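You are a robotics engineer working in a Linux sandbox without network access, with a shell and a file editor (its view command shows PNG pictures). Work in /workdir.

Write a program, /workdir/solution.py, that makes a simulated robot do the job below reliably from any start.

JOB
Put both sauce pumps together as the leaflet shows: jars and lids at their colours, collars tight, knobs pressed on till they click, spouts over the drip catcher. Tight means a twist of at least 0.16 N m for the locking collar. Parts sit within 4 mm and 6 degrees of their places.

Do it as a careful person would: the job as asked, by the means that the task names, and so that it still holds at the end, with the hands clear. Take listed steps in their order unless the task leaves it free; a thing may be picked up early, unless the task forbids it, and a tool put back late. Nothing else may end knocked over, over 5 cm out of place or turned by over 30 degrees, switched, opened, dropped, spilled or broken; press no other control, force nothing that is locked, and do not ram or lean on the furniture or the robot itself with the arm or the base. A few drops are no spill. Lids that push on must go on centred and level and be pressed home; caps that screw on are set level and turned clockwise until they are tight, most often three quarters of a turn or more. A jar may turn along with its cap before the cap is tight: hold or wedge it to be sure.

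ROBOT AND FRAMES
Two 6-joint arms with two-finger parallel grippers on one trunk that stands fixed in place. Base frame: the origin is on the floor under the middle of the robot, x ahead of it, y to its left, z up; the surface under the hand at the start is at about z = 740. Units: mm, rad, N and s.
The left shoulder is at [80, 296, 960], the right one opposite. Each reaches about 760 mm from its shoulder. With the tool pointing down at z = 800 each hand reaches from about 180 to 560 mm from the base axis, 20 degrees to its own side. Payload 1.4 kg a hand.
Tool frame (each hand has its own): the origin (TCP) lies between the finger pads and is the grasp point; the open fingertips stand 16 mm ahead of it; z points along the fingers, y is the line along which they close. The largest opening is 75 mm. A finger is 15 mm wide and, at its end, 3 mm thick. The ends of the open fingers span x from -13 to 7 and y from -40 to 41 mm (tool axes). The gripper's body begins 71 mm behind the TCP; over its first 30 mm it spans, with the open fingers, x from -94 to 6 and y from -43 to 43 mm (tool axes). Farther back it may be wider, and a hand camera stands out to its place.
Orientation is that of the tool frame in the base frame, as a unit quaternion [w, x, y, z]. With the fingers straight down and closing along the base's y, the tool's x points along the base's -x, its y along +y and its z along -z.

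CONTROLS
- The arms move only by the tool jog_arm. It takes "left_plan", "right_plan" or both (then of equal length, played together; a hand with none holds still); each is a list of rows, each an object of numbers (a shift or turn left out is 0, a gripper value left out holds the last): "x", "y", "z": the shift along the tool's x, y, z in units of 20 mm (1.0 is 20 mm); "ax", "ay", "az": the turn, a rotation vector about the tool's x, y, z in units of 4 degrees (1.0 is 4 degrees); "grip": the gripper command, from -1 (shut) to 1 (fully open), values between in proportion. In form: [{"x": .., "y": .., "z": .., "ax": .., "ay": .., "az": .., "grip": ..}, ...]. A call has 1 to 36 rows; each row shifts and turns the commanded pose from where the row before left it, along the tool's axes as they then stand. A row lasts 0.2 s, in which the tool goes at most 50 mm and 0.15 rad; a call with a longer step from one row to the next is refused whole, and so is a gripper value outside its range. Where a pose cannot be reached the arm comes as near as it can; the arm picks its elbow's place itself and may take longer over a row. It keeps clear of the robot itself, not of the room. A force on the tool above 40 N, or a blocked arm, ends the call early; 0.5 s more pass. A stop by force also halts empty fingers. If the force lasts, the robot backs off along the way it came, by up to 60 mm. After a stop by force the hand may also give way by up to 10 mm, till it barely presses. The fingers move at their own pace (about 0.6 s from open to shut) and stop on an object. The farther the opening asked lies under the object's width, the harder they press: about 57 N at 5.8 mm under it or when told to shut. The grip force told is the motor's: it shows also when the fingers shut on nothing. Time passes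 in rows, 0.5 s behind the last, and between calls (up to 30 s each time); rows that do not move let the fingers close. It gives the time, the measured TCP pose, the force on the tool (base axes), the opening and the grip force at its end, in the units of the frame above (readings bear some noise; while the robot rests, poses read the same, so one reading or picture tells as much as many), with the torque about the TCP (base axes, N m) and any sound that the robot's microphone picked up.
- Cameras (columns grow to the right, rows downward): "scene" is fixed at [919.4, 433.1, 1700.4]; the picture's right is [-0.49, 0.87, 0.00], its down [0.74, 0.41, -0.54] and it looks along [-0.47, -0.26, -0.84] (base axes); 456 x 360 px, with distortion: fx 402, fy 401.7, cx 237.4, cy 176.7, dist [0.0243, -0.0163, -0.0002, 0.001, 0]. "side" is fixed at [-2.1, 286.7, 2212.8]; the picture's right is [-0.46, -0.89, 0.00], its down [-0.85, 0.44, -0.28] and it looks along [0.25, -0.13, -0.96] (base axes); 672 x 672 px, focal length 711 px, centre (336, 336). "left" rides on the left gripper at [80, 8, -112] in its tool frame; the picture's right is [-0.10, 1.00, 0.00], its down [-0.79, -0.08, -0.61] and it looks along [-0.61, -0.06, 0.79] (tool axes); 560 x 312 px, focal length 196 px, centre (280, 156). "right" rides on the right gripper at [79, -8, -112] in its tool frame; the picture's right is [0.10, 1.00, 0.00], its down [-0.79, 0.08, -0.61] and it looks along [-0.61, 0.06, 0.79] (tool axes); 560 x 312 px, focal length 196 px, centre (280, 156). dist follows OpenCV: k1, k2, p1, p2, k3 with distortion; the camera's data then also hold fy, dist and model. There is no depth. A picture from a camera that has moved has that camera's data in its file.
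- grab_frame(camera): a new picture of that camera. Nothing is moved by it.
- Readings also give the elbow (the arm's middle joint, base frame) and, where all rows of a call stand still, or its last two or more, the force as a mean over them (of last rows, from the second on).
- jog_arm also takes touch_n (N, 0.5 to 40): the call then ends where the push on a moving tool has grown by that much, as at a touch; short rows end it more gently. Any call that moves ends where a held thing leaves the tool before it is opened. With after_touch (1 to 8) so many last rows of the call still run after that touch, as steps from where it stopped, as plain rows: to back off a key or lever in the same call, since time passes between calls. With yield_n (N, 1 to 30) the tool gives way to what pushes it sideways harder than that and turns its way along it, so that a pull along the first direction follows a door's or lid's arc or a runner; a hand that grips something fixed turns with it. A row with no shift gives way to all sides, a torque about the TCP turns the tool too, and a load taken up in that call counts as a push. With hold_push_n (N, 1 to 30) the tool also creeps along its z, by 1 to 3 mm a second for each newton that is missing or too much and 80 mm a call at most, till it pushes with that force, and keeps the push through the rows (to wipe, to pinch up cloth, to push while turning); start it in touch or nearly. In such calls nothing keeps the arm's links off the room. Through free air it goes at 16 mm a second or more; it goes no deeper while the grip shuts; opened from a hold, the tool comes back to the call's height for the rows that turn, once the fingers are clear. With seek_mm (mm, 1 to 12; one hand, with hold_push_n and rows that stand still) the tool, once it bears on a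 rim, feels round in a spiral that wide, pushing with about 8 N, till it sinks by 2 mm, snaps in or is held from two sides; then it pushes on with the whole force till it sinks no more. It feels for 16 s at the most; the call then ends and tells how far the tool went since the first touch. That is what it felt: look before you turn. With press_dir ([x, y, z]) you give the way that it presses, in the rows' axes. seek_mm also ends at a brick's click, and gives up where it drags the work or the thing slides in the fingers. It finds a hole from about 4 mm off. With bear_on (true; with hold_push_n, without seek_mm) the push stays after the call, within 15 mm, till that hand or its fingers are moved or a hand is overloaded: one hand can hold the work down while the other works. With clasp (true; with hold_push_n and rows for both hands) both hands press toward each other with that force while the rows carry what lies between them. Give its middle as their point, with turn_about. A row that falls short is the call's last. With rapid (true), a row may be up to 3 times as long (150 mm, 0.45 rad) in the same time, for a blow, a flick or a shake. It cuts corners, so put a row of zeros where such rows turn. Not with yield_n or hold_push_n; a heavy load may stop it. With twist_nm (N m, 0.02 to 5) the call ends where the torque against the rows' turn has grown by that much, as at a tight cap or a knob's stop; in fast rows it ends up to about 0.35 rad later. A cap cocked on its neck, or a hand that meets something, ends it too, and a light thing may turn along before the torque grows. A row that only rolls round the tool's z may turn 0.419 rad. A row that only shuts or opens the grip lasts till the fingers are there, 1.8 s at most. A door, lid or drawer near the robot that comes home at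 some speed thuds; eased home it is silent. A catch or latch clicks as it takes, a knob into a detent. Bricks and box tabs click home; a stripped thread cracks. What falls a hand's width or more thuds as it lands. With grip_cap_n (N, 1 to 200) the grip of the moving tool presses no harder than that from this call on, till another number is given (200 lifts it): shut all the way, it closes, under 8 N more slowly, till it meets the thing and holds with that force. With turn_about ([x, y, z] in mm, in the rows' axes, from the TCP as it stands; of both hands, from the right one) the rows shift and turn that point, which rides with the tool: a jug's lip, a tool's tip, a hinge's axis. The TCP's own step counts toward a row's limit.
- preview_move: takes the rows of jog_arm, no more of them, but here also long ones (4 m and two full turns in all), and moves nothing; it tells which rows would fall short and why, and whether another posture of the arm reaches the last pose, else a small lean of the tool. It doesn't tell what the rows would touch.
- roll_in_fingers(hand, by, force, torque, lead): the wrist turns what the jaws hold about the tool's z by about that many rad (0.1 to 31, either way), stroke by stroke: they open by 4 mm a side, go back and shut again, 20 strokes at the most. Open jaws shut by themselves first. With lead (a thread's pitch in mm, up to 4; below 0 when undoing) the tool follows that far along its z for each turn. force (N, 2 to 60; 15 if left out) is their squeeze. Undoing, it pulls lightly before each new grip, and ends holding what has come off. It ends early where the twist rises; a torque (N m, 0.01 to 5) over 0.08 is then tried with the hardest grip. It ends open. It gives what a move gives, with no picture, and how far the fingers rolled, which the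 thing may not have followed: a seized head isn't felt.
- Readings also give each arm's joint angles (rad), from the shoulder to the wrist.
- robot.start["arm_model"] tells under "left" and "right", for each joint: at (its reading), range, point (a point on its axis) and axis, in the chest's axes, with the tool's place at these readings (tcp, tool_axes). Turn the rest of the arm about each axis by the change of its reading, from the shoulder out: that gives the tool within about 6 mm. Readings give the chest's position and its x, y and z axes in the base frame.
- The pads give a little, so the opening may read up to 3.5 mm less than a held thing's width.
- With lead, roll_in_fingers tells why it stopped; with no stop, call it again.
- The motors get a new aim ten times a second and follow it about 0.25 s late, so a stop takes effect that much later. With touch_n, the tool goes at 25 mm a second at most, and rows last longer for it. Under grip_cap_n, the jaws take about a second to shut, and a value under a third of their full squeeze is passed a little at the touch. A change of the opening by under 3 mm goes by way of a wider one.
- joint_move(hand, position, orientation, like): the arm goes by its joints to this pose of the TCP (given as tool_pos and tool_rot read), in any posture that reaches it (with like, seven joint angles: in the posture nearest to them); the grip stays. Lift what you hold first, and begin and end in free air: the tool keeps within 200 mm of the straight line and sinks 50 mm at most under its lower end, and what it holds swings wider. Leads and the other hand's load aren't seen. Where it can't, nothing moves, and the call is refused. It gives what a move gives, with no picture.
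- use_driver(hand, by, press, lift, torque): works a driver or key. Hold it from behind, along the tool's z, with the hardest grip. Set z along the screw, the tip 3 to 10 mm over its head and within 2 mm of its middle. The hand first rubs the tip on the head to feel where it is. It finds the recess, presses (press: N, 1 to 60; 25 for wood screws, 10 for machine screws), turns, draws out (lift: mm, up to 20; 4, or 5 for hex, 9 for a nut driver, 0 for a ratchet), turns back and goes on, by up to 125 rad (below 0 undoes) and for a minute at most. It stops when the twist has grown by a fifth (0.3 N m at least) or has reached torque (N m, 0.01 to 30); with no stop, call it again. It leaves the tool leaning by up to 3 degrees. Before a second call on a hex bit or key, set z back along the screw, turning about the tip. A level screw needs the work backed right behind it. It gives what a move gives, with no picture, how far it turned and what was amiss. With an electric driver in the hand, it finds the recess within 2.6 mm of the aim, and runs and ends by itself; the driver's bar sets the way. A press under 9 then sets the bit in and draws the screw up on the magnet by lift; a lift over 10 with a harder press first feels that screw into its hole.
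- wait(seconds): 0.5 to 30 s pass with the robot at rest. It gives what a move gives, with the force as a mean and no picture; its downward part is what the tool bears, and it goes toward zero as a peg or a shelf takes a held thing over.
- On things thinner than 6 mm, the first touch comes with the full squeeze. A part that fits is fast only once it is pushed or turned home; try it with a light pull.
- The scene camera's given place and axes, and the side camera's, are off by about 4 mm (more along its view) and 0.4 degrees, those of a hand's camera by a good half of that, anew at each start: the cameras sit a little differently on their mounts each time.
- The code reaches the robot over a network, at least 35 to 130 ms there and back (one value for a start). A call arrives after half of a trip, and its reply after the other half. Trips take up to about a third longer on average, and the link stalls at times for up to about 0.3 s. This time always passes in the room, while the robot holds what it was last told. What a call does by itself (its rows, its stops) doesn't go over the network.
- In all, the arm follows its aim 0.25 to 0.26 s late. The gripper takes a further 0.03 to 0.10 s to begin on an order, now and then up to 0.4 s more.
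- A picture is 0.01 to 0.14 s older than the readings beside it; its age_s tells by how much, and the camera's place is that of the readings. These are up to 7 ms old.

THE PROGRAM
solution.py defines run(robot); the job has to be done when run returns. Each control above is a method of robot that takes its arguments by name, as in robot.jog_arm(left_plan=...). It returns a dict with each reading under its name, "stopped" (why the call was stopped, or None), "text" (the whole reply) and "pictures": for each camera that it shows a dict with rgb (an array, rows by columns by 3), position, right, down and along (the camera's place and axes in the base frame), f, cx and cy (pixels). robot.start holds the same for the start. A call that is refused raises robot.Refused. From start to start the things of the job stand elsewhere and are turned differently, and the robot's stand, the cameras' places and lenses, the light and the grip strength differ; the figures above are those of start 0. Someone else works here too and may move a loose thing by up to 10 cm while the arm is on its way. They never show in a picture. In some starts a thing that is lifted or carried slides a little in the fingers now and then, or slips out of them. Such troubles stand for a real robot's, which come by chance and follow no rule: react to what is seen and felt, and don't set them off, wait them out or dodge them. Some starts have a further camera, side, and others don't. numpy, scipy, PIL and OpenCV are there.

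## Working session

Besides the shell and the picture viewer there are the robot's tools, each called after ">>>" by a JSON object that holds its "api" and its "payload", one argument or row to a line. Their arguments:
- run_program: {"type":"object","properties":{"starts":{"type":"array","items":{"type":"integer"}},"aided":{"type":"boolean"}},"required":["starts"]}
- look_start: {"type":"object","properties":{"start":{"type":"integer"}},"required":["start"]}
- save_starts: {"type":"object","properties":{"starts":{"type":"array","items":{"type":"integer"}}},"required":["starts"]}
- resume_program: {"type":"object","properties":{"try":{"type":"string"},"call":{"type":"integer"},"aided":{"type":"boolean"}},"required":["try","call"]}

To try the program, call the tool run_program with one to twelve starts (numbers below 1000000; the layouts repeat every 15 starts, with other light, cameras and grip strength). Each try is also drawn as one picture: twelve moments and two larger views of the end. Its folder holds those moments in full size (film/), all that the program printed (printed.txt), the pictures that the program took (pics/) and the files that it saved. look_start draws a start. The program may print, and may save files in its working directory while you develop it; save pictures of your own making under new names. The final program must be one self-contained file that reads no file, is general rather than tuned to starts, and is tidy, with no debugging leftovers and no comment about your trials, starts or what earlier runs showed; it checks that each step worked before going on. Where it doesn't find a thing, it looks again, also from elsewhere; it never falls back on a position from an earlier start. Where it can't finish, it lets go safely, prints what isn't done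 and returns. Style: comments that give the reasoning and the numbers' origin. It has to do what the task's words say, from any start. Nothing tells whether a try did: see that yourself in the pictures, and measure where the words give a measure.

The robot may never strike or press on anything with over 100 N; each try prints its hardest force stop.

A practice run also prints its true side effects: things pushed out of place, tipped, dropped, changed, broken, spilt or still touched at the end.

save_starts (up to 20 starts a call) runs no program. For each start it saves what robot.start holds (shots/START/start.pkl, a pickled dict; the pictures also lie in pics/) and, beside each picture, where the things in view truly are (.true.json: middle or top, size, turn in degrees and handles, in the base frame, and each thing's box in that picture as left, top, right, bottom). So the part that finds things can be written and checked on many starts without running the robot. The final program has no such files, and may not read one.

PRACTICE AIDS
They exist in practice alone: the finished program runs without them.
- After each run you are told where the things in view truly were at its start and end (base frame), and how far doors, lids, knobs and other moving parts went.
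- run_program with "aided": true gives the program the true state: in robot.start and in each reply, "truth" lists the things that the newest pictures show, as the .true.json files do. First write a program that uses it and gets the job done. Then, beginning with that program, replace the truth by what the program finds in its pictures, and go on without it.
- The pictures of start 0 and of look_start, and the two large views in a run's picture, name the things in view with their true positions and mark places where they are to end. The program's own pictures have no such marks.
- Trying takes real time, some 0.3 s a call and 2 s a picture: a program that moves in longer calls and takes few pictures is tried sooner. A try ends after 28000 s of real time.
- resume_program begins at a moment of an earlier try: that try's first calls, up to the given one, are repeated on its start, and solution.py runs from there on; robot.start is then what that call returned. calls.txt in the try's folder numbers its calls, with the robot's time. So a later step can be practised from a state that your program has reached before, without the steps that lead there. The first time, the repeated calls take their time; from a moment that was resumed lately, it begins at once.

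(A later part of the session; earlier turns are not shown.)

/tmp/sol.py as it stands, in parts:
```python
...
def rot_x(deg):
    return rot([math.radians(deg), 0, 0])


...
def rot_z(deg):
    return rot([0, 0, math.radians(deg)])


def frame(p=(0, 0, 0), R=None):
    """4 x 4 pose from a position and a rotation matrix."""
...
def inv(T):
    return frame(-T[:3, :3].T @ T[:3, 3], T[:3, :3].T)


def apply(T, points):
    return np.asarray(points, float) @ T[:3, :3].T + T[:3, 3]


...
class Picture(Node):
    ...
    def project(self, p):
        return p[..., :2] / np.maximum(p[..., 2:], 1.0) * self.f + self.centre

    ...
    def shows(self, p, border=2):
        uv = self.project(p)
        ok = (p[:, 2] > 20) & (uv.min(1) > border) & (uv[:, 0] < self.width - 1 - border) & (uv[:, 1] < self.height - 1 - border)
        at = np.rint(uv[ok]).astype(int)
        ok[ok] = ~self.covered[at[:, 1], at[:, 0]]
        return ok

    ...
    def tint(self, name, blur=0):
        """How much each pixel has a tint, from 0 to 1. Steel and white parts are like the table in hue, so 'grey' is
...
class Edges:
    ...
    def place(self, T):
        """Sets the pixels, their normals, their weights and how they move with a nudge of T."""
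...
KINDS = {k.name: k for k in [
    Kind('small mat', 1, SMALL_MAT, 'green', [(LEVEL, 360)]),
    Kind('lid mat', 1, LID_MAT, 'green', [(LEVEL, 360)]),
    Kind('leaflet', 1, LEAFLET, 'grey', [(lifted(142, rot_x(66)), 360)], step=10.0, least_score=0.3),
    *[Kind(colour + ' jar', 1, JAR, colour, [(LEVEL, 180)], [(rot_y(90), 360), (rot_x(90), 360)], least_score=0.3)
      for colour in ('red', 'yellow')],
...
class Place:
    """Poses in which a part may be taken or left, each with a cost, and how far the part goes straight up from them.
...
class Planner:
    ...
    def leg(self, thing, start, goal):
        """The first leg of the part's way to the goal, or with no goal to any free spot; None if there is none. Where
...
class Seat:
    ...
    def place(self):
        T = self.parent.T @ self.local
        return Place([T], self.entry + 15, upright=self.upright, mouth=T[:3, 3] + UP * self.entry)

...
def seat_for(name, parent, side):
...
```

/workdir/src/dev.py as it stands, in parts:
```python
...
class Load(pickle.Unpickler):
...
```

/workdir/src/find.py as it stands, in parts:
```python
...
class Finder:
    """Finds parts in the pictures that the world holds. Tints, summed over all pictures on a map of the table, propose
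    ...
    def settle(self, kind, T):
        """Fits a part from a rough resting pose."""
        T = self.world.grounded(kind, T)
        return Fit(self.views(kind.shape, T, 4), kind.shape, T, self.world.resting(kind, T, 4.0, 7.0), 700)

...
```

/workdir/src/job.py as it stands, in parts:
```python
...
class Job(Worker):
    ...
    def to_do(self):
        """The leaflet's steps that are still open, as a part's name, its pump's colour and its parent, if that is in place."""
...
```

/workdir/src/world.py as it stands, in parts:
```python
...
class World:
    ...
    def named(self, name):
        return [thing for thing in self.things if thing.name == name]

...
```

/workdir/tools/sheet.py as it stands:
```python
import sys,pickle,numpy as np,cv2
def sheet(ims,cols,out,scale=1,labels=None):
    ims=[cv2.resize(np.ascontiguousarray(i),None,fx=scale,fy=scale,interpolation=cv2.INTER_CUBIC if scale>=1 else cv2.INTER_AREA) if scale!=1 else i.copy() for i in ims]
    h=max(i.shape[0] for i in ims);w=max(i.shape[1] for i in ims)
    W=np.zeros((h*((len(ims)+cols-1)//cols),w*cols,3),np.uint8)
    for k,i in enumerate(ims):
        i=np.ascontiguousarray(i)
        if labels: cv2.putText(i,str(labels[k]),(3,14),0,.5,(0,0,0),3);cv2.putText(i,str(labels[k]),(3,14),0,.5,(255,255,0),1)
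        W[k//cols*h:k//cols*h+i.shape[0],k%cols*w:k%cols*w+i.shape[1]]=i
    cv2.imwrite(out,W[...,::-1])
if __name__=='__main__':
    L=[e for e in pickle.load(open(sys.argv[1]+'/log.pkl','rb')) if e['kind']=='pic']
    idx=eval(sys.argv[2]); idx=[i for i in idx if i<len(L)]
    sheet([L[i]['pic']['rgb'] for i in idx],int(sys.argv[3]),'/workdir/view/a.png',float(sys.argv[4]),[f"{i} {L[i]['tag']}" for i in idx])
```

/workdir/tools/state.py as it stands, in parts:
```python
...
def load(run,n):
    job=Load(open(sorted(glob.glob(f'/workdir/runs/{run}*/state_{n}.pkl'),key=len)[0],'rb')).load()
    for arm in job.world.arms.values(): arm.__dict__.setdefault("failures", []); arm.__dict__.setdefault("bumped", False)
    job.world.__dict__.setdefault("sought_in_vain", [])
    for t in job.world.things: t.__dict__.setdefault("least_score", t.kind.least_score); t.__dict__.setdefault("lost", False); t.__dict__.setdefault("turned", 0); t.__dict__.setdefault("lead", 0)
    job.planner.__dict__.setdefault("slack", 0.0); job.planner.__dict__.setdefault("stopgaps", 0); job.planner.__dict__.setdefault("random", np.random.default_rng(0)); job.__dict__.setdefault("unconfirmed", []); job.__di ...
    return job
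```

View /workdir/runs/044_start106/film.png

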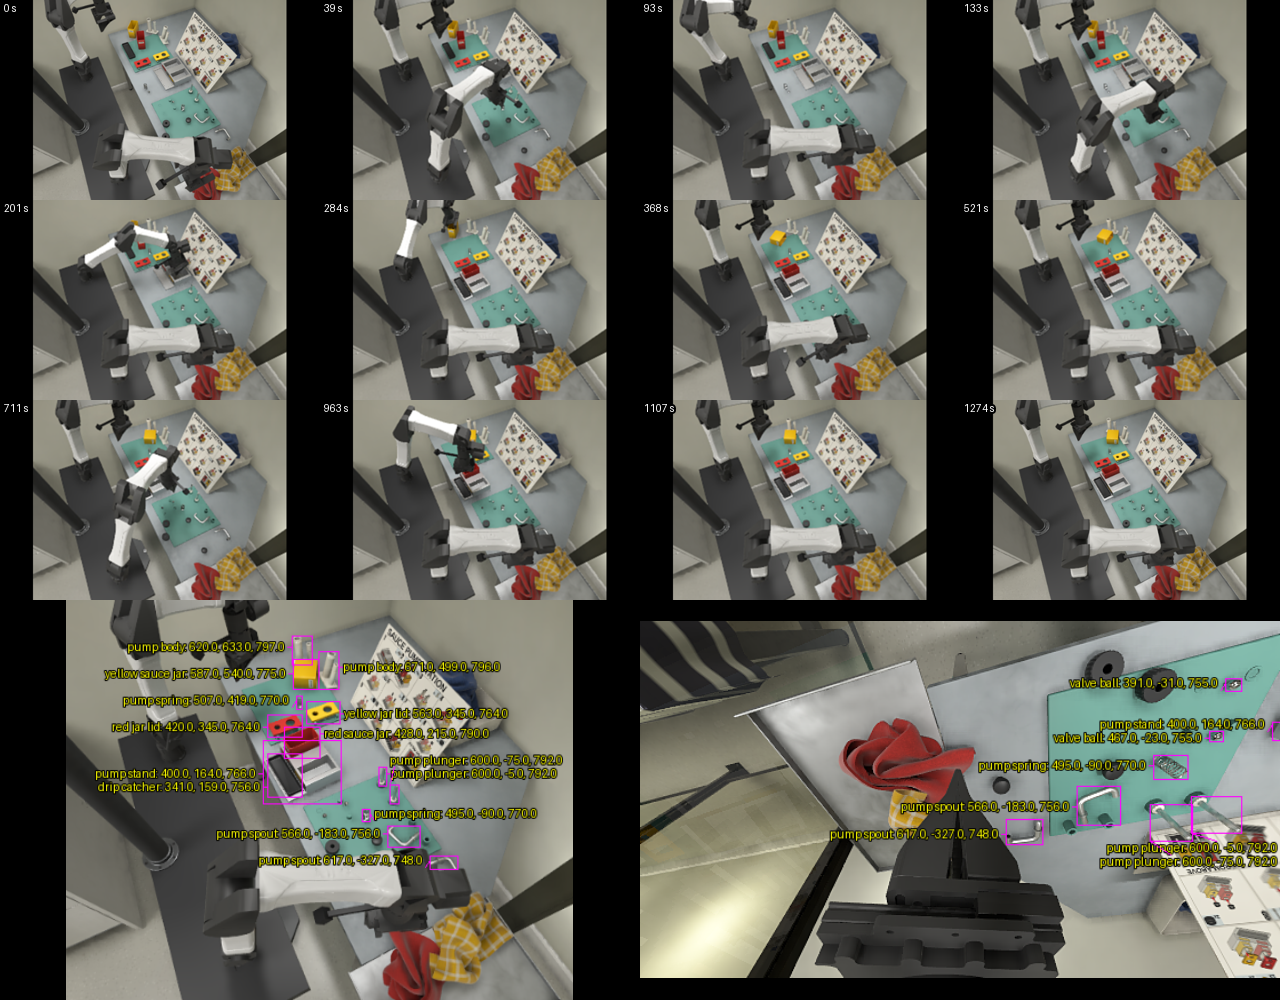

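```bash
cd /workdir; cat src/grips.py; sed -n 10,22p src/parts.py; sed -n 215,412p src/plan.py
```

```text
# ---------------------------------------------------------------- how each part can be held

X_AXIS, Y_AXIS = np.eye(3)[:2]
PITCHES = np.arange(-22, 22) * 90 / 11  # these steps take in 33 degrees, the most that the hand can lean at table level
# Where on the pads a part may lie, as x, z and a cost: low parts can only be had by the tips, or by one corner.
DEEP, MIDWAY = [(-3, 2, 0)], [(-3, 5, 0), (-2, 9, 0.15), (-8, 9, 0.25)]
BY_TIPS = [(-2, 9, 0), (-2, 11, 0.15), (-8, 9.5, 0.2), (2, 11, 0.25), (-8, 11, 0.4), (3, 12.3, 0.7)]


def hold(point, axis, width, pads, spare=18.0, cost=0.0):
    """Grips that close along the axis on the point, coming from all round; they open by spare mm over the width."""
    start = unit(np.cross(axis, Y_AXIS)) if abs(axis[2]) > 0.9 else -UP
    for y in (np.array(axis, float), -np.array(axis, float)):
        for angle in PITCHES:
            z = rot(y * math.radians(angle)) @ start
            for x, depth, extra in pads:
                T = frame(point, np.array([np.cross(y, z), y, z]).T) @ frame((-x, 0, -depth))
                yield T, width, min(width + spare, 75.0), cost + extra


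def spins(step=20):
    return [frame(R=rot_z(a)) for a in range(0, 360, step)]


class Grips:
    """The grips of a kind in which the hand touches the part with its pads alone, as tool poses in the part's frame,
    and the turns after which the part is as it was."""

    def __init__(self, name, turns, *holds):
        shape, rests, usable = KINDS[name].shape, [rest for rest, _ in KINDS[name].rests + KINDS[name].falls], []
        ups = np.array([(rest @ turn)[2, :3] for rest in [LEVEL] + rests for turn in turns])
        for T, width, opening, cost in (grip for grips in holds for grip in grips):
            if (ups @ T[:3, 2]).min() > -0.2:
                continue  # it would come from below, however the part lies
            shut, wide = hand_points(width), hand_points(opening)
            points = np.vstack([shut - [0, 0, 0, 0.8]] + [wide - [0, 0, back, 0] for back in (0, 12, 30)])
            p = apply(T, points[:, :3])
            near = np.linalg.norm(p - shape.middle, axis=1) < shape.radius + points[:, 3]
            if (shape.distance(p[near]) >= points[near, 3]).all():
                usable.append((T, width, opening, cost))
        self.tools, self.widths, self.openings, self.costs = map(np.array, zip(*usable))
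        self.turns = np.array(turns)

    def grounded(self, rests):
        """Which of them can take the part from level ground in one of the rests, or leave it there."""
        heights = np.array([(rest @ turn)[2] for rest, _ in rests for turn in self.turns]) @ self.tools
        return ((heights[..., :3] @ HAND_CORNERS[:, :3].T + heights[..., 3:] - HAND_CORNERS[:, 3]).min(2) > -2).any(1)


def all_grips():
    grips = {
        'stand': Grips('stand', [LEVEL], *[hold((0, y, 39), X_AXIS, 43.4, DEEP, cost=abs(y - 20) / 40) for y in (20, 0, 45)]),
        # In its tray the catcher is too close to the stand's wall for a finger, so it is pinched by its own wall.
        'catcher': Grips('catcher', spins(180), hold((0, 0, 11), Y_AXIS, 49.6, BY_TIPS[:3], 22),
                         *[hold((x, -23.8, 15), Y_AXIS, 2.0, BY_TIPS[:3], 16, 0.1 + abs(x) / 100) for x in (0, -40, 40)],
                         hold((78.8, 0, 15), X_AXIS, 2.0, BY_TIPS[:3], 16, 0.8)),
        'body': Grips('body', [LEVEL], *[hold((0, y, z), rot_z(a)[:, 0], width, MIDWAY[:1], 22, cost) for a in range(0, 180, 15)
                                         for y, z, width, cost in ((BARREL_Y, 97, 29.6, 0), (RISER_Y, 82, 19, 0.6))]),
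        'plunger': Grips('plunger', spins(), hold((0, 0, 74), Y_AXIS, 9.8, MIDWAY[:1], 22),
                         *[hold((0, 0, z), Y_AXIS, 9.8, BY_TIPS, 22, 0.5) for z in (28, 56, 76)]),
        # A ball has one way of being held; it is the ball that may be turned any way.
        'ball': Grips('ball', [spin @ frame(R=rot_y(a)) for spin in spins(10) for a in PITCHES[17:30]],
                      [grip for grip in hold((0, 0, 0), Y_AXIS, 13.8, BY_TIPS, 16) if grip[0][2, 2] < -0.999 and grip[0][1, 1] > 0]),
        'spring': Grips('spring', [spin @ flip for spin in spins() for flip in (LEVEL, frame(R=rot_x(180)))],
                        [grip for grip in hold((0, 0, 12), Y_AXIS, 20.2, MIDWAY + [(-2, 12.5, 1.5)]) if grip[0][2, 2] < 0.01 and grip[0][1, 1] > 0]),
        # A collar is screwed on by a roll about the tool's own axis.
        'collar': Grips('collar', spins(), hold((0, 0, 10.5), X_AXIS, 39.6, [(0, 8.5, 0), (-8, 9, 0.2), (2, 11, 0.4)])),
        'knob': Grips('knob', spins(), hold((0, 0, 18), X_AXIS, 30.4, MIDWAY + BY_TIPS[3:5]), hold((0, 0, 5), X_AXIS, 18, BY_TIPS, 16, 1.0)),
        # A spout lies on its side, and leans by 5 degrees on its flange. It is put in from above by its top tube, with
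        # the hand leaning away from the knob, and to one side so that the nozzle does not hide the inlet from the camera.
        'spout': Grips('spout', [LEVEL], *[hold((0, 0, z), rot_z(a) @ Y_AXIS, width, BY_TIPS[:4], 16, cost + abs(a) / 20)
                                           for z, width, cost in ((11, 10.8, 0), (6, 10.8, 0.3), (26, 18, 0.8)) for a in (0, -12, 12)],
                       *[hold((0, y, 62), rot_y(a) @ UP, 11.8, BY_TIPS[1:], 18, 0.5) for y in (-27, -35, -43) for a in (-5, 5)],
                       [(frame((0, -26, 62), rot_y(side) @ rot_x(back) @ rot_z(90) @ DOWN) @ frame((3, 0, -4)), 11.8, 34, 0)
                        for side in (-25, 25) for back in (10, 17, 25, 33)])}
    jar = Grips('red jar', spins(180), *[hold((0, y, 71), X_AXIS, 53.4, DEEP, 20, abs(y) / 60) for y in (0, -25, 25)],
                *[hold((x, 0, 76), X_AXIS, 2.4, MIDWAY[:1], 20, 2.0) for x in (-25.5, 25.5)],
                *[hold((0, y, 76), Y_AXIS, 2.4, MIDWAY[:1], 20, 2.4) for y in (-50.5, 50.5)],
                # For a jar that has fallen over; on its side it is too wide for the jaws, so an end wall is pinched.
                *[hold((x, y, 80), Y_AXIS, 2.4, BY_TIPS[:1], 20, 3.0) for x in (-12, -5, 5, 12) for y in (-50.5, 50.5)],
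                *[hold((0, y, 45), X_AXIS, 53.4, DEEP, 20, 3.0) for y in (-32, 32)])
    lid = Grips('red lid', [LEVEL], *[hold((0, y, 4.7), X_AXIS, 56, BY_TIPS[1:] + [(-2, 12.5, 0.3)], 17, abs(y) / 50) for y in (0, -15, 15)])
    return {**grips, 'red jar': jar, 'yellow jar': jar, 'red lid': lid, 'yellow lid': lid}


def outline_of(corners):
    return list(zip(corners, corners[1:] + corners[:1]))


STAND = Shape([prism(0, 31.55, 95, 61.95, 0, 52), prism(0, -61.95, 95, 31.55, 0, 13)],
              [prism(s * POCKET_X, POCKET_Y, 28.5, 53.4, POCKET_FLOOR, 52) for s in (-1, 1)]
              + [prism(0, TRAY_Y, 82.5, 27.3, TRAY_FLOOR, 13)], step=3.1,
              lines=[line for s in (-1, 1) for line in outline_of(
                  [(s * x, -30.4, z) for x, z in ((20, 32.5), (80, 32.5), (80, 48), (20, 48))])])
JAR = Shape([prism(0, 0, 26.7, 51.7, 0, 85, 6.5)], [prism(0, 0, 24.3, 49.3, 3, 85, 5)], step=2.6)
LID = Shape([prism(0, 0, 28, 53, 0.5, 9)], [disc(0, BARREL_Y, 15.7, 0.5, 9), disc(0, RISER_Y, 10.1, 0.5, 9)], step=2.1)
        self.world, self.grips, self.random = world, all_grips(), np.random.default_rng(0)
        self.slack = 0.0  # mm of the hand's room that may be given up
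        self.stopgaps = 0  # legs that were made only to get a part out of a poor spot
        self.kept_free = []  # poses of the stand on its way, where nothing may be set down

    def room(self, points, but=(), as_read=LEVEL):
        """The least room that the points have, beyond their own, from the things and from the ground. The robot keeps
        clear of itself by its readings, so there the points also count where it takes them to be."""
        p, own = points[:, :3], points[:, 3]
        low, high = (p - own[:, None]).min(0), (p + own[:, None]).max(0)
        free = min([30.0] + [(prism_distance(ROBOT, q) - 0.65 * own).min() for q in (p, apply(as_read, p)) if low[0] < 210])
        for mat in self.world.named('small mat'):
            free = min(free, (prism_distance(SURROUNDINGS, apply(inv(mat.T), p)) - own).min())
        for thing in self.world.things:
            shape, middle = thing.shape, apply(thing.T, thing.shape.middle)
            if thing in but or thing.holder or np.maximum(low - middle, middle - high).max() > shape.radius + free:
                continue
            q = apply(inv(thing.T), p)
            near = np.maximum(shape.low - q, q - shape.high).max(1) - own < free
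            if near.any():
                distance = prism_distance(shape.solid[1:], q[near]) if thing.kind.tint == 'green' else shape.distance(q[near])
                free = min(free, (distance - own[near]).min())
        return free, (p[:, 2] - own - self.world.ground(p[:, :2])).min()

    @staticmethod
    def raised(arm, T, height):
        """The tool pose taken up to that height, and drawn in or put out as far as the arm then needs; None if neither helps."""
        if height <= T[2, 3]:
            return T
        T = shifted(T, UP * (height - T[2, 3]))
        inward = unit((arm_base(arm.hand) - T[:3, 3]) * [1, 1, 0])
        poses = np.array([shifted(T, inward * back) for back in sorted(range(-150, 300, 10), key=abs)])
        return next(iter(poses[arm.joint_room(poses) > 0.025]), None)

    def detours(self, arm, *ends):
        """Stops between two tool poses: ever higher over both, and then by way of random postures in front of the robot."""
        for height in [0, *(min(T[2, 3] for T in ends) + np.arange(25, 330, 30))]:
            yield [self.raised(arm, T, height) for T in ends]
        middle = np.mean([inverse(arm.hand, T) for T in ends], 0)
        vias = [forward(arm.hand, q)[0] for q in middle + self.random.normal(0, 0.35, (300, 6))]
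        for via in [T for T in vias if T[0, 3] > 240 and 900 < T[2, 3] < 1150 and arm.joint_room(T) > 0.05][:80]:
            first, last = [self.raised(arm, T, T[2, 3] + self.random.uniform(-20, 110)) for T in ends]
            yield [first, via, last]

    def route(self, arm, goal, opening):
        """True tool poses, one to a row, along the plainest way to the goal that keeps 20 mm of room. Close to its
        ends it need have no more room than they have."""
        points, other = hand_points(max(opening, arm.width))[::2], self.world.other(arm)
        if arm.held:
            cloud = arm.held.kind.cloud[::3]
            points = np.vstack([points, placed(arm.held.T, np.column_stack([cloud, np.ones(len(cloud))]))])
        standing = np.vstack([placed(other.pose(), hand_points(other.width)[::2]), link_points(other.hand, other.pose())])

        def room(T):
            moving = np.vstack([placed(T, points), link_points(arm.hand, T)])
            return min(*self.room(moving, (), arm.as_read(T)), 30 if other.parked else apart(moving, standing) - HANDS_APART)

        start, best, least = arm.pose(), None, -12.0
        ends = [(T, room(T)) for T in (start, goal)]
        for detour in self.detours(arm, start, goal):
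            if least > -3 and len(detour) > 2:
                break
            if any(T is None for T in detour):
                continue
            stops = [start, *detour, goal]
            path = [T for A, B in zip(stops, stops[1:]) for T in swing(arm.hand, A, B)]
            worst = 0.0
            for T in (between(A, B, part) for A, B in zip([start] + path, path) for part in (0.5, 1)):
                needed = min([20] + [there - 2 + 0.15 * length(gap(end, T)) for end, there in ends])
                worst = min(worst, room(T) - needed)
                if worst <= least:
                    break
            if worst == 0:
                return path
            if worst > least:
                best, least = path, worst
        if best is None:
            raise Trouble(f'the {arm.hand} arm finds no way')
        return best

    def spots(self, thing, rests, most=None):
        """Free level places between and on the mats, where the part can be set down in one of the rests. With most,
        only so many of the places are tried for each rest, the roomiest ones first."""
        world, kind = self.world, thing.kind
        small, large = [mat.T for mat in world.mats()]
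        cells = np.mgrid[180:620:30.0, small[1, 3] - 120:large[1, 3] + 121:30.0].reshape(2, -1).T
        cells = cells[np.abs(cells[:, 0] - (small[0, 3] + large[0, 3]) / 2) < 150]
        cells = np.vstack([cells, apply(thing.pose(), thing.shape.middle)[:2]])
        if most:
            room = [self.room(np.array([(*xy, TABLE + 20, 60)]), [thing])[0] + self.random.uniform(0, 25) for xy in cells]
            cells = cells[np.argsort(room)[::-1]]
        poses, costs, failures = [], [], [T[:2, 3] for arm in world.arms.values() for T in arm.failures]
        for rest, period in rests:
            rest = shifted(rest, -apply(rest, thing.shape.middle) * [1, 1, 0])
            # Its footprint, as a few points that have room enough to cover it.
            foot = apply(rest, kind.cloud)
            half = np.abs(foot[:, :2]).max(0)
            along = np.eye(3)[half.argmax()] * (half.max() - 0.7 * half.min())
            used = set()
            for xy in itertools.takewhile(lambda _: len(used) != most, cells):
                z = world.ground(xy[None])[0]
                for yaw in range(0, 360 if period else 1, 30):
                    middles = [(*xy, z + 12)] + np.linspace(-1, 1, 3)[:, None] * (rot_z(yaw) @ along)
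                    rim = (middles[:, None, :2] + (half.min() + 8) * np.array([(1, 1), (1, -1), (-1, 1), (-1, -1)])).reshape(-1, 2)
                    if np.ptp(world.ground(rim)) or not world.on_table(rim, 21).all() or any(
                            STAND.distance(apply(inv(T), middles * [1, 1, 0] + [0, 0, TABLE + 3])).min() < half.min() + 45 for T in self.kept_free):
                        continue
                    free = self.room(np.column_stack([middles, np.full(3, half.min() + 6)]), [thing])[0]
                    if free > 8:
                        used.add(tuple(xy))
                        poses.append(frame((*xy, z), rot_z(yaw)) @ rest)
                        costs.append((30 - free) / 50 + foot[:, 2].min() / 7 + sum(math.dist(at, xy) < 80 for at in failures))
                    elif free < -half.max():
                        break
        return Place(poses, 20.0, costs)

    def leg(self, thing, start, goal):
        """The first leg of the part's way to the goal, or with no goal to any free spot; None if there is none. Where
        the room that the hand likes to keep is not to be had, it makes do with less."""
        for self.slack in (0.0, 2.0, 4.0, 9.0):
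            leg = self.toward(thing, start, goal) if goal else self.aside(thing, start, thing.kind.set_down + thing.kind.falls)
            if leg:
                return leg
        return None

    def toward(self, thing, start, goal):
        """The cheapest way: at once, by way of a free spot or, where the part has to be turned over, from hand to hand."""
        kind, height = thing.kind, start.poses[0][2, 2]
        first, last = [[Stances(self, hand, thing, place, place is start) for hand in SIDE] for place in (start, goal)]
        best, seated = self.cheapest(first, last, True), last
        if (best.cost > RELAY_COST + 0.5 if best else thing.name != 'spout'):
            best = self.relay(first, last, kind.set_down, best.cost if best else np.inf) or best
        if not best and thing.shape.radius > 40:
            last = [Handover(hand, taker) for hand, taker in zip(SIDE, last[::-1])]
            best = self.cheapest(first, last, True) or self.relay(first, last, kind.set_down)
        # Failing that, a part that has fallen over is turned as near to upright as one grip allows. The hand can only
        # lean far enough in some directions, so the part may first have to be swung round as it lies.
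        rests = sorted(kind.set_down + kind.falls, key=lambda rest: -rest[0][2, 2])
        alike = [rest for rest in rests if abs(rest[0][2, 2] - height) < 0.5]
        for by_way_of in ([], alike):
            for rest in rests:
                if rest[0][2, 2] > height + 0.5:
                    best = best or self.aside(thing, start, raised_too([rest]), by_way_of)
        # Or it can only be taken by a poor grip, close by the robot or far out; then any other spot is better.
        if not best and self.stopgaps < 8 and any(np.isfinite(stances.best).any() for stances in seated):
            best = self.aside(thing, start, raised_too(alike) + kind.topples)
            self.stopgaps += bool(best)
        return best

    def aside(self, thing, start, rests, by_way_of=()):
        """A leg that brings the part to any free spot in one of the rests, or first to one in one of the other rests."""
        first, grips = [Stances(self, hand, thing, start, True) for hand in SIDE], self.grips[thing.name]
        if by_way_of:
            spots, chosen = self.spots(thing, rests, 12), np.flatnonzero(grips.grounded(rests) & grips.grounded(by_way_of))
            return self.relay(first, [Stances(self, hand, thing, spots, False, chosen) for hand in SIDE], by_way_of, most=12)
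        spots = self.spots(thing, rests, 40)
        return self.cheapest(first, [Stances(self, a.hand, thing, spots, False, a.best_grips(60, grips.grounded(rests))) for a in first], False)

    def put_back(self, leg):
        """Gives the leg of a part in the hand a free spot for its goal, upright if its grip allows."""
        thing, kind = leg.thing, leg.thing.kind
        for rests in (kind.set_down, kind.topples + kind.falls):
            last = Stances(self, leg.hand, thing, self.spots(thing, rests), False, [leg.number])
            for _ in range(300 if np.isfinite(last.best).any() else 0):
                k = last.best[:, leg.number].argmin()
                if np.isfinite(last.best[k, leg.number]) and last.confirm(k, leg.number):
                    return last.end(leg, k, 0, False)
        return None

    def relay(self, first, last, rests, limit=np.inf, most=None):
        """The leg to the free spot that makes the whole way cheapest, if that costs less than the limit."""
        thing, grips = first[0].thing, first[0].grips
        spots, grounded = self.spots(thing, rests, most), grips.grounded(rests)
        middle = [Stances(self, a.hand, thing, spots, True, np.union1d(a.best_grips(40, grounded), b.best_grips(40, grounded)))
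                  for a, b in zip(first, last)]
        for _ in range(1500 if len(spots.poses) and last[0].best.size else 0):
            # By hand, spot and grip: getting there, and getting on from there.
            there, on = [np.array([m.best + (end.best.min(0) + grips.costs) for m, end in zip(middle, ends)]) for ends in (first, last)]
            total = there.min((0, 2)) + on.min((0, 2)) + RELAY_COST
            k = total.argmin()
            if total[k] >= limit:
                break
            (a, grip), (b, next_grip) = [np.unravel_index(c[:, k].argmin(), c[:, k].shape) for c in (there, on)]
            if last[b].confirm(last[b].best[:, next_grip].argmin(), next_grip) and all(
                    [first[a].confirm(0, grip), middle[a].confirm(k, grip), middle[b].confirm(k, next_grip)]):
                return middle[a].end(first[a].begin(grip), k, total[k], False)
        return None

    @staticmethod
    def cheapest(first, last, final):
        for _ in range(800):
            total = np.array([a.best + b.best + a.grips.costs for a, b in zip(first, last)])
            if not np.isfinite(total).any():
                break
            h, k, grip = np.unravel_index(total.argmin(), total.shape)
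            if first[h].confirm(0, grip) and last[h].confirm(k, grip):
                return last[h].end(first[h].begin(grip), k, total[h, k, grip], final)
        return None
```

```bash
cd /workdir; awk '$1>=262 && $1<=276 || $1>=312 && $1<=316 || $1>=351 && $1<=362|| $1>=399 && $1<=414' runs/044_start106/log.txt | grep -v FOUND | cut -c1-200; ls runs/044_start106/looks | tr '\n' ' ' | tr ' ' '\n' | sed 's/.pkl//' | sort -n | awk '$1>260 && $1<420' | tr '\n' ' '; sed -n '262,276p' runs/044_start106/calls.txt | tr '\n' ';'; L=$(ls runs/044_start106/looks | sed 's/.pkl//' | sort -n | awk '$1>262 && $1<275 || $1>351 && $1<362 || $1>399 && $1<414' | head -9| tr '\n' ','); python3 tools/looks.py 044_start106 "[$L]" 3 0.9
```

```text
 262  416 MARK 2 cpu 157
 262  416 LEG yellow jar [513.7 543.1 775.4] left False False 6.60 2.40
 266  440    fit lid mat:0.46/85/s1.5 yellow jar:0.78/233/s1.8
 266  440 change [-4.  -2.   3.1][2.6 1.  1.9]
 267  443 at [13.   3.8 44.1]
 268  443    fit lid mat:0.35/101/s1.4! yellow jar:0.01/239/s0.2!
 269  443    fit lid mat:0.34/101/s1.3! yellow jar:0.71/310/s3.2
 269  443 seen [-11.6   5.7  41.8]
 273  448 settled [16.3 -0.7 42. ]
 274  449    << jog_arm {'stopped': 'stopped in row 5 (left hand): the arm was blocked'}
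 274  449 TROUBLE the left arm was stopped: stopped in row 5 (left hand): the arm was blocked; the commanded pose is now the measured one 
 274  449 MARK 2 cpu 160
 312  501 MARK 2 cpu 178
 312  501 LEG yellow jar [566.3 534.5 774. ] left False False 6.80 2.40
 315  527    << jog_arm {'stopped': 'stopped in row 20 (left hand): the arm was blocked'}
 315  527 TROUBLE the left arm was stopped: stopped in row 20 (left hand): the arm was blocked; the commanded pose is now the measured one 
 315  527 MARK 2 cpu 181
 351  578 MARK 2 cpu 191
 351  578 LEG yellow jar [567.3 533.6 774.9] left False False 7.90 2.40
 355  594    fit lid mat:0.37/101/s1.8! yellow jar:0.69/313/s1.6
 355  594 change [ 0.4  0.4 -2.9][ 0.5 -3.1 -0.3]
 356  597 at [-0.7  1.5 -0. ]
 357  597    fit lid mat:0.45/46/s0.6 yellow jar:0.15/203/s1.7!
 357  597 seen [-0.7  1.7  0. ]
 358  598 settled [ 0.2  1.1 -0.3]
 359  599 width 0.00 2.40 42.10
 361  602 TROUBLE the yellow jar was lost from sight 
 361  602 MARK 2 cpu 193
 399  651 MARK 2 cpu 207
 399  651 LEG yellow jar [580.8 530.5 773.9] left False False 8.50 2.40
 403  671    fit lid mat:0.43/98/s2.2 yellow jar:0.61/343/s0.7
 403  671 change [-1.1 -0.2 -0. ][ 1.  -0.1  0.7]
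 404  674 at [ 0.1 -1.7 -0.4]
 405  674    fit lid mat:0.44/52/s0.3 yellow jar:0.11/304/s0.4!
 406  674    fit lid mat:0.43/53/s0.2 yellow jar:0.55/286/s2.3
 406  674 seen [-13.5  14.2   1. ]
 410  679 settled [-0.5 -0.9 -0.4]
 411  680 width 0.00 2.40 42.50
 413  682 TROUBLE the yellow jar was lost from sight 
 413  682 MARK 2 cpu 209
266 268 269 355 357 403 405 406 262 415.6 s grab_frame;263 435.4 s jog_arm;264 436.1 s joint_move;265 440.1 s jog_arm;266 440.2 s grab_frame;267 443.1 s jog_arm;268 443.1 s grab_frame;269 443.2 s grab_frame;270 444.6 s jog_arm;271 445.7 s jog_arm;272 446.9 s jog_arm;273 448.0 s jog_arm;274 449.4 s jog_arm;275 451.4 s jog_arm;276 451.4 s grab_frame;
```

View /workdir/view/a.png

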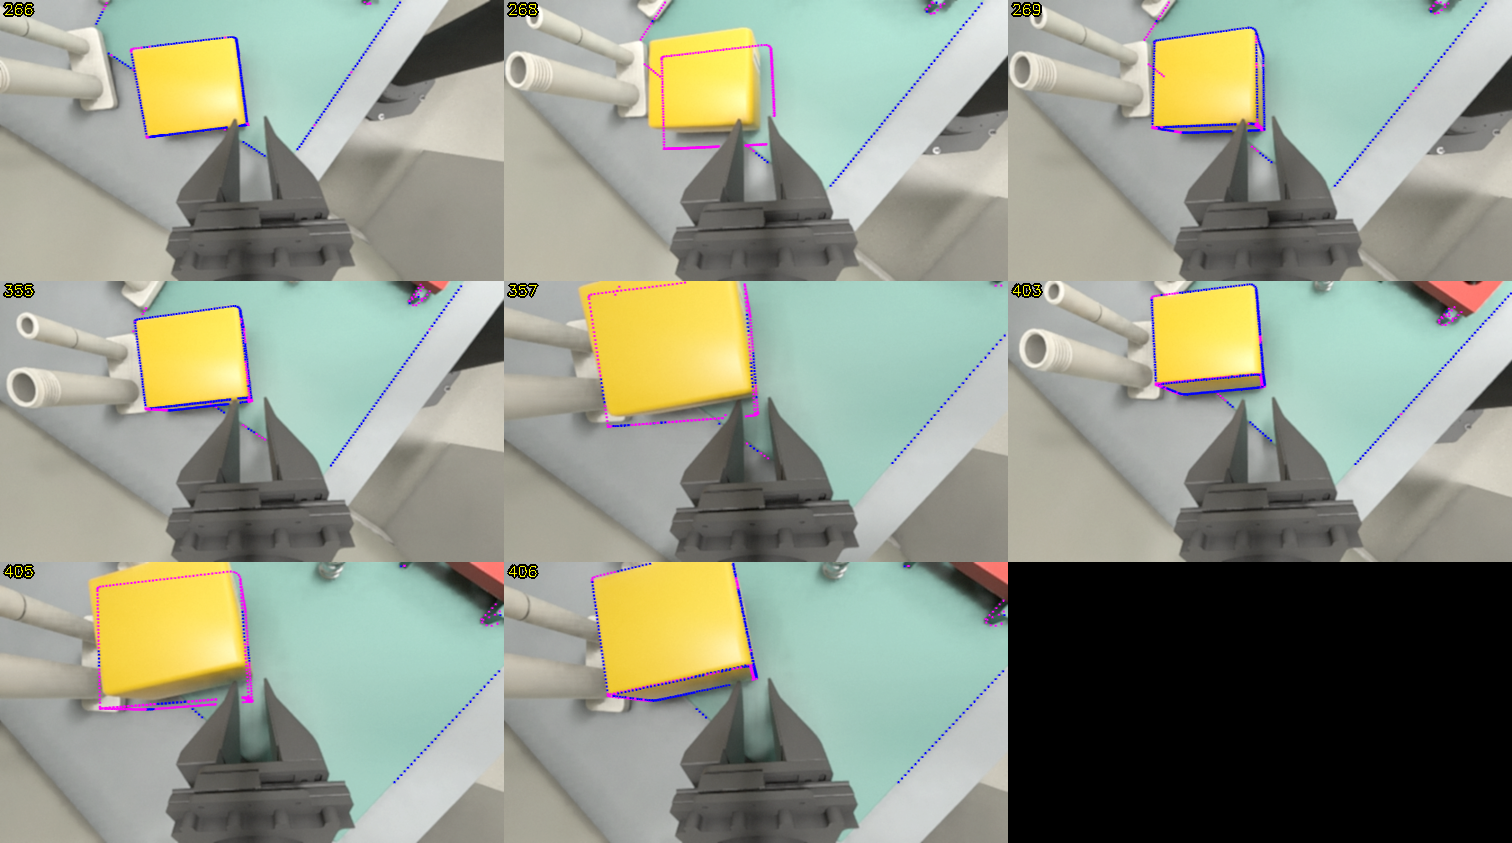

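```bash
cd /workdir/tools; cat dbg.py | head -20; cat > jar.py <<'EOF'
from state import *
for n in sys.argv[1:]:
    W,truth=Load(open(f'/workdir/runs/044_start106/survey_{n}.pkl','rb')).load()
    job=Load(open(f'/workdir/runs/044_start106/state_{n}.pkl','rb')).load()
    T=job.world.named('yellow jar')[0].T; k=KINDS['yellow jar']
    F=Finder(W)
    mid=apply(T,k.shape.middle)
    for a in (0,90,180,270):
        U=frame(mid,rot_z(a))@frame(-mid)@T
        f=F.settle(k,U); print(n,a,round(f.score,2),round(f.count),apply(f.T,k.shape.middle),(f.T[:3,2]*10))
    ims=[]
    for p in W.pictures:
        c=apply(inv(p.T),mid[None])
        if p.shows(c)[0]:
            u,v=p.project(c)[0]; r=int(90*p.f/c[0,2])
            im=cv2.resize(cv2.getRectSubPix(p.rgb,(2*r,2*r),(u,v)),(200,200),interpolation=cv2.INTER_CUBIC); cv2.putText(im,str((p.T[:2,3]-mid[:2]).round()),(3,15),0,.5,(255,0,0),2); ims.append((np.linalg.norm(c),im))
    if n==sys.argv[1]: cv2.imwrite('/workdir/view/a.png',np.hstack([im for _,im in sorted(ims,key=lambda a:a[0])[:7]])[...,::-1])
EOF
timeout 100 python3 jar.py 262 312 399 2>&1 | tail -14
```

```text
from state import *
import sys
job=load(sys.argv[1],int(sys.argv[2])); w=job.world; P=job.planner
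name,colour,parent=job.to_do()[0]
for t in w.things:
    if not t.parent and t.name not in FIXED: print(t.name, apply(t.T,t.shape.middle), 'z-axis', t.T[:3,2].round(2).tolist(), 'x', t.T[:3,0].round(2).tolist()) if t.name==name or len(sys.argv)>3 else None
seat=seat_for(name,parent,w.red_side*(1 if colour=='red' else -1))
part=min([t for t in w.named(name) if not t.parent],key=lambda t:np.linalg.norm((t.T-parent.T@seat.local)[:2,3]))
start,goal=Place([part.T],part.rise),seat.place()
print('goal',goal.poses[0][:3,3],'rise',part.rise)
for hand in SIDE:
    a,b=Stances(P,hand,part,start,True),Stances(P,hand,part,goal,False)
    print(hand,'grips',len(a.grips.tools),'reach first',np.isfinite(a.best).sum(),'last',np.isfinite(b.best).sum(),'both',np.isfinite(a.best+b.best).sum(), 'with room',len(a.best_grips(60,True)),len(b.best_grips(60,True)))
t=time.time(); leg=P.leg(part,start,goal); print(leg and (leg.hand,leg.final,bool(leg.onward),leg.cost,leg.goal[:3,3]),time.time()-t)
262 0 0.62 427 [486.8 575.7 773.9] [-6.5  7.6 -0. ]
262 90 0.36 507 [493.4 571.3 776.3] [-7.6 -6.4 -0.5]
262 180 0.55 378 [486.9 575.4 774.2] [ 6.4 -7.7  0.1]
262 270 0.27 300 [489.5 574.2 768.6] [ 7.7  6.4 -0. ]
312 0 0.62 582 [538.1 567.5 777.5] [-6.3  7.8  0.2]
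312 90 0.37 573 [534.2 575.  779. ] [-7.7 -6.4 -1. ]
312 180 0.62 571 [538.1 567.5 777.6] [ 6.3 -7.8 -0.1]
312 270 0.45 407 [534.2 575.  778.9] [7.6 6.4 1.2]
399 0 0.68 350 [550.6 560.5 775.1] [-7.   7.1  0.1]
399 90 0.26 793 [538.1 559.3 778.4] [-6.9 -7.2 -0.6]
399 180 0.67 480 [550.7 560.6 774.7] [ 7.  -7.1 -0.1]
399 270 0.29 592 [542.2 564.6 778.1] [7.1 6.9 1.7]
```

View /workdir/view/a.png

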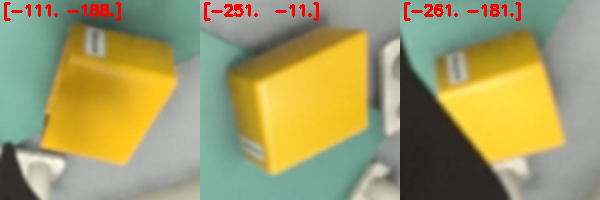

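```bash
cd /workdir/tools; cat > jar2.py <<'EOF'
from state import *
def prof(W,T,tint):
    for s in (-1,1):
        for p in W.pictures:
            C=inv(p.T)@T; eye=inv(C)[:3,3]
            cos=(s*eye[1]-51.7)/np.linalg.norm(eye)
            pts=apply(C,np.array([(x,s*51.7,z) for z in range(5,85,5) for x in (-12,-6,0,6,12)],float))
            if cos>0.3 and p.shows(pts).all():
                u,v=np.rint(p.project(pts)).astype(int).T
                print(tint,s,round(cos,2),round(np.linalg.norm(eye)),(p.tint(tint)[v,u].reshape(-1,5).mean(1)*9.9).astype(int))
for run,n,names in (('044_start106',40,('red jar','yellow jar')),('044_start106',262,('yellow jar',)),('044_start106',399,('yellow jar',))):
    W,truth=Load(open(f'/workdir/runs/{run}/survey_{n}.pkl','rb')).load()
    job=Load(open(f'/workdir/runs/{run}/state_{n}.pkl','rb')).load()
    print(n)
    for name in names: prof(W,job.world.named(name)[0].T,name.split()[0])
job=load('044_start106',262); w=job.world; P=job.planner
part=w.named('yellow jar')[0]; part.T=part.T@frame((0,0,85),rot_x(180))
name,colour,parent=job.to_do()[0]
seat=seat_for(name,parent,-w.red_side)
t=time.time(); leg=P.leg(part,Place([part.T],part.rise),seat.place()); print(leg and (leg.hand,leg.final,bool(leg.onward),leg.cost,leg.goal[:3,3],leg.goal[:3,2]*10,(part.T@leg.first_turn@leg.grip)[:3,2]*10,P.slack),time.time()-t)
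EOF
timeout 100 python3 jar2.py 2>&1 | tail -32; sed -n '/def bring/,/^    def [a-z_]*(self, leg/p' ../src/skills.py | head -60
```

```text
    def bring(self, thing, seat):
        """Takes the part one leg nearer to its seat, or with no seat out of the stand's way."""
        cloud = apply(thing.T, thing.kind.cloud)  # a fit from afar may have it sunk into the ground, where no grip would do
        thing.T = shifted(thing.T, UP * max(self.world.ground(cloud[:, :2]).min() - cloud[:, 2].min(), 0))
        leg = self.planner.leg(thing, Place([thing.T], thing.rise), seat and seat.place())
        if leg is None:
            raise Lost(thing, f'no way was found to move the {thing.name}')
        note('LEG', thing.name, thing.T[:3, 3], leg.hand, leg.final, bool(leg.onward), round(leg.cost, 1), leg.width)
        self.legs = {share.hand: share for share in (leg, leg.onward) if share}
        arm = self.pick(leg)
        if leg.onward:
            arm, leg = self.pass_over(arm, leg), leg.onward
        if leg.final:
            self.insert(arm, leg, seat)
        else:
            self.set_down(arm, leg)

    def free_hands(self):
        """After a mishap: what is still held is set down on a free spot, and what has slipped out is given up for lost."""
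        for arm in self.world.arms.values():
            thing = arm.held
            if arm.bumped:
                arm.bumped, self.in_doubt = False, True
                arm.go(shifted(arm.pose(), UP * 50), pace=10, touching=True)
            if thing and arm.empty():
                self.world.put(thing, shifted(thing.pose(), -UP * 500), variances(0, 0))  # below the table, it is in no one's way
                raise Lost(thing, f'the {thing.name} was dropped')
            if thing:
                leg = self.planner.put_back(self.legs[arm.hand])
                if leg is None:
                    raise Trouble(f'there is no room to set the {thing.name} down')
                self.set_down(arm, leg, False)

    def draw_stand(self, goal):
        """The stand is too heavy to carry, so the hand takes a little of its weight and slides it."""
        world, stand = self.world, self.world.named('stand')[0]
        leg = self.planner.leg(stand, Place([stand.T], 0.0), Place([goal], 0.0))
        if leg is None or not leg.final:
            return
        arm = self.reach_for(leg, world.resting(stand.kind, stand.T, 2.5, 2.5))
        arm.set_grip(0)
        held, way = inv(arm.pose()) @ stand.T, goal[:3, 3] - stand.T[:3, 3]
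        tool = shifted(arm.pose(), way)
        try:
            # The soft arm trails its command by some 30 mm under this load; what is missing is added to its lead.
            lead = 12 * unit(way)
            arm.go(shifted(arm.pose(), UP * 8), shifted(tool, UP * 8 + lead), pace=10, touching=True)
            for _ in range(3):
                miss = arm.miss(tool) * [1, 1, 0]
                note('drawn', miss, np.array(arm.reply[arm.hand + '_contact_force']))
                if miss @ unit(way) > -7 or np.linalg.norm(lead - miss) > 65:
                    break
                lead = lead - miss
                arm.go(shifted(tool, UP * 8 + lead), pace=10, still=2, touching=True)
            arm.go(shifted(arm.pose(), -UP * 1), touching=True)
        finally:
            T = arm.pose() @ held
            T = frame((*T[:2, 3], TABLE), rot_z(math.degrees(math.atan2(T[1, 0], T[0, 0]))))
            world.put(stand, T, world.resting(stand.kind, T, 3, 2))
            self.let_go(arm)
```

```bash
cd /workdir/tools; head -16 jar2.py | sed '/^job=load/,$d' > jar3.py; (echo "from state import *"; sed -n '/^job=load/,$p' jar2.py) > jar4.py; (timeout 200 python3 -u jar4.py > /tmp/jar4.txt 2>&1 &) ; timeout 40 python3 -u jar3.py 2>&1 | tail -32; cat state.py | cut -c1-150 | head -12
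```

```text
40
red 1 0.32 356 [1 1 2 1 3 7 9 9 9 9 9 9 9 9 9 9]
red 1 0.35 351 [7 6 0 0 1 1 4 9 9 9 9 9 9 8 8 7]
red 1 0.85 791 [2 3 3 4 4 4 5 5 5 5 5 4 4 4 7 8]
yellow 1 0.46 445 [5 5 5 5 9 9 9 9 9 9 9 9 9 9 9 8]
yellow 1 0.54 443 [9 9 9 9 4 3 3 3 6 9 9 9 9 9 9 9]
yellow 1 0.65 528 [9 9 9 5 0 0 0 1 9 9 9 9 9 9 9 9]
262
yellow 1 0.37 404 [3 1 0 0 0 9 9 9 9 9 9 9 9 9 9 9]
yellow 1 0.43 357 [9 9 0 0 0 2 9 9 9 9 9 9 9 9 9 9]
yellow 1 0.46 339 [9 9 0 0 0 9 9 9 9 9 9 9 9 9 9 9]
yellow 1 0.59 449 [9 3 0 0 0 8 9 9 9 9 9 9 9 9 9 9]
399
yellow 1 0.31 361 [7 0 0 0 0 9 9 9 9 9 9 9 9 9 9 9]
yellow 1 0.73 562 [9 9 0 0 0 8 9 9 9 9 9 9 9 9 9 9]
yellow 1 0.45 357 [9 8 0 0 0 8 9 9 9 9 9 9 9 9 9 9]
yellow 1 0.48 353 [9 8 0 0 0 9 9 9 9 9 9 9 9 9 9 9]
yellow 1 0.69 777 [9 9 4 0 0 0 9 9 9 9 9 9 9 9 9 9]
yellow 1 0.76 790 [8 7 0 0 0 9 9 9 9 9 9 9 9 9 9 9]
yellow 1 0.82 824 [9 9 3 0 0 0 9 9 9 9 9 9 9 9 9 9]
"""from state import *; job=load('011',294)  -- offline access to a checkpoint"""
import os,sys,glob,subprocess
os.environ['OMP_NUM_THREADS']='1'
_src=''.join(open(f'/workdir/src/{f}.py').read() for f in open('/workdir/src/ORDER').read().split())+open('/workdir/src/dev.py').read().replace("open(
exec(compile(_src,'sol','exec'),globals())
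open('/tmp/sol.py','w').write(_src)
class _R: start={}; Refused=Exception
PX=Proxy(_R)
def load(run,n):
    job=Load(open(sorted(glob.glob(f'/workdir/runs/{run}*/state_{n}.pkl'),key=len)[0],'rb')).load()
    for arm in job.world.arms.values(): arm.__dict__.setdefault("failures", []); arm.__dict__.setdefault("bumped", False)
    job.world.__dict__.setdefault("sought_in_vain", [])
```

```bash
cd /workdir/tools; sed -i "s/^for run,n,names in .*/for run,n,names in (('044_start106',83,('red jar','yellow jar')),('044_start111',sorted(int(f.split('_')[-1][:-4]) for f in glob.glob('\/workdir\/runs\/044_start111\/survey_*'))[1],('red jar','yellow jar'))):/" jar3.py; timeout 40 python3 -u jar3.py 2>&1 | tail -32; cat /tmp/jar4.txt
```

```text
83
red 1 0.66 529 [9 9 9 9 9 9 9 9 9 9 0 0 0 1 9 9]
red 1 0.35 357 [0 1 6 9 9 9 9 9 9 8 0 0 0 0 9 9]
yellow 1 0.44 437 [6 9 9 9 9 9 9 9 9 5 0 0 0 6 9 9]
yellow 1 0.56 423 [4 9 9 9 9 9 9 9 9 9 1 0 0 0 9 9]
yellow 1 0.64 521 [4 9 9 9 9 9 9 9 9 9 0 0 0 0 9 9]
83
red 1 0.31 360 [0 1 6 8 9 9 9 9 9 6 0 0 0 0 9 9]
yellow 1 0.31 349 [5 9 9 9 9 9 9 9 9 9 0 0 0 0 9 9]
None 53.419631242752075
```

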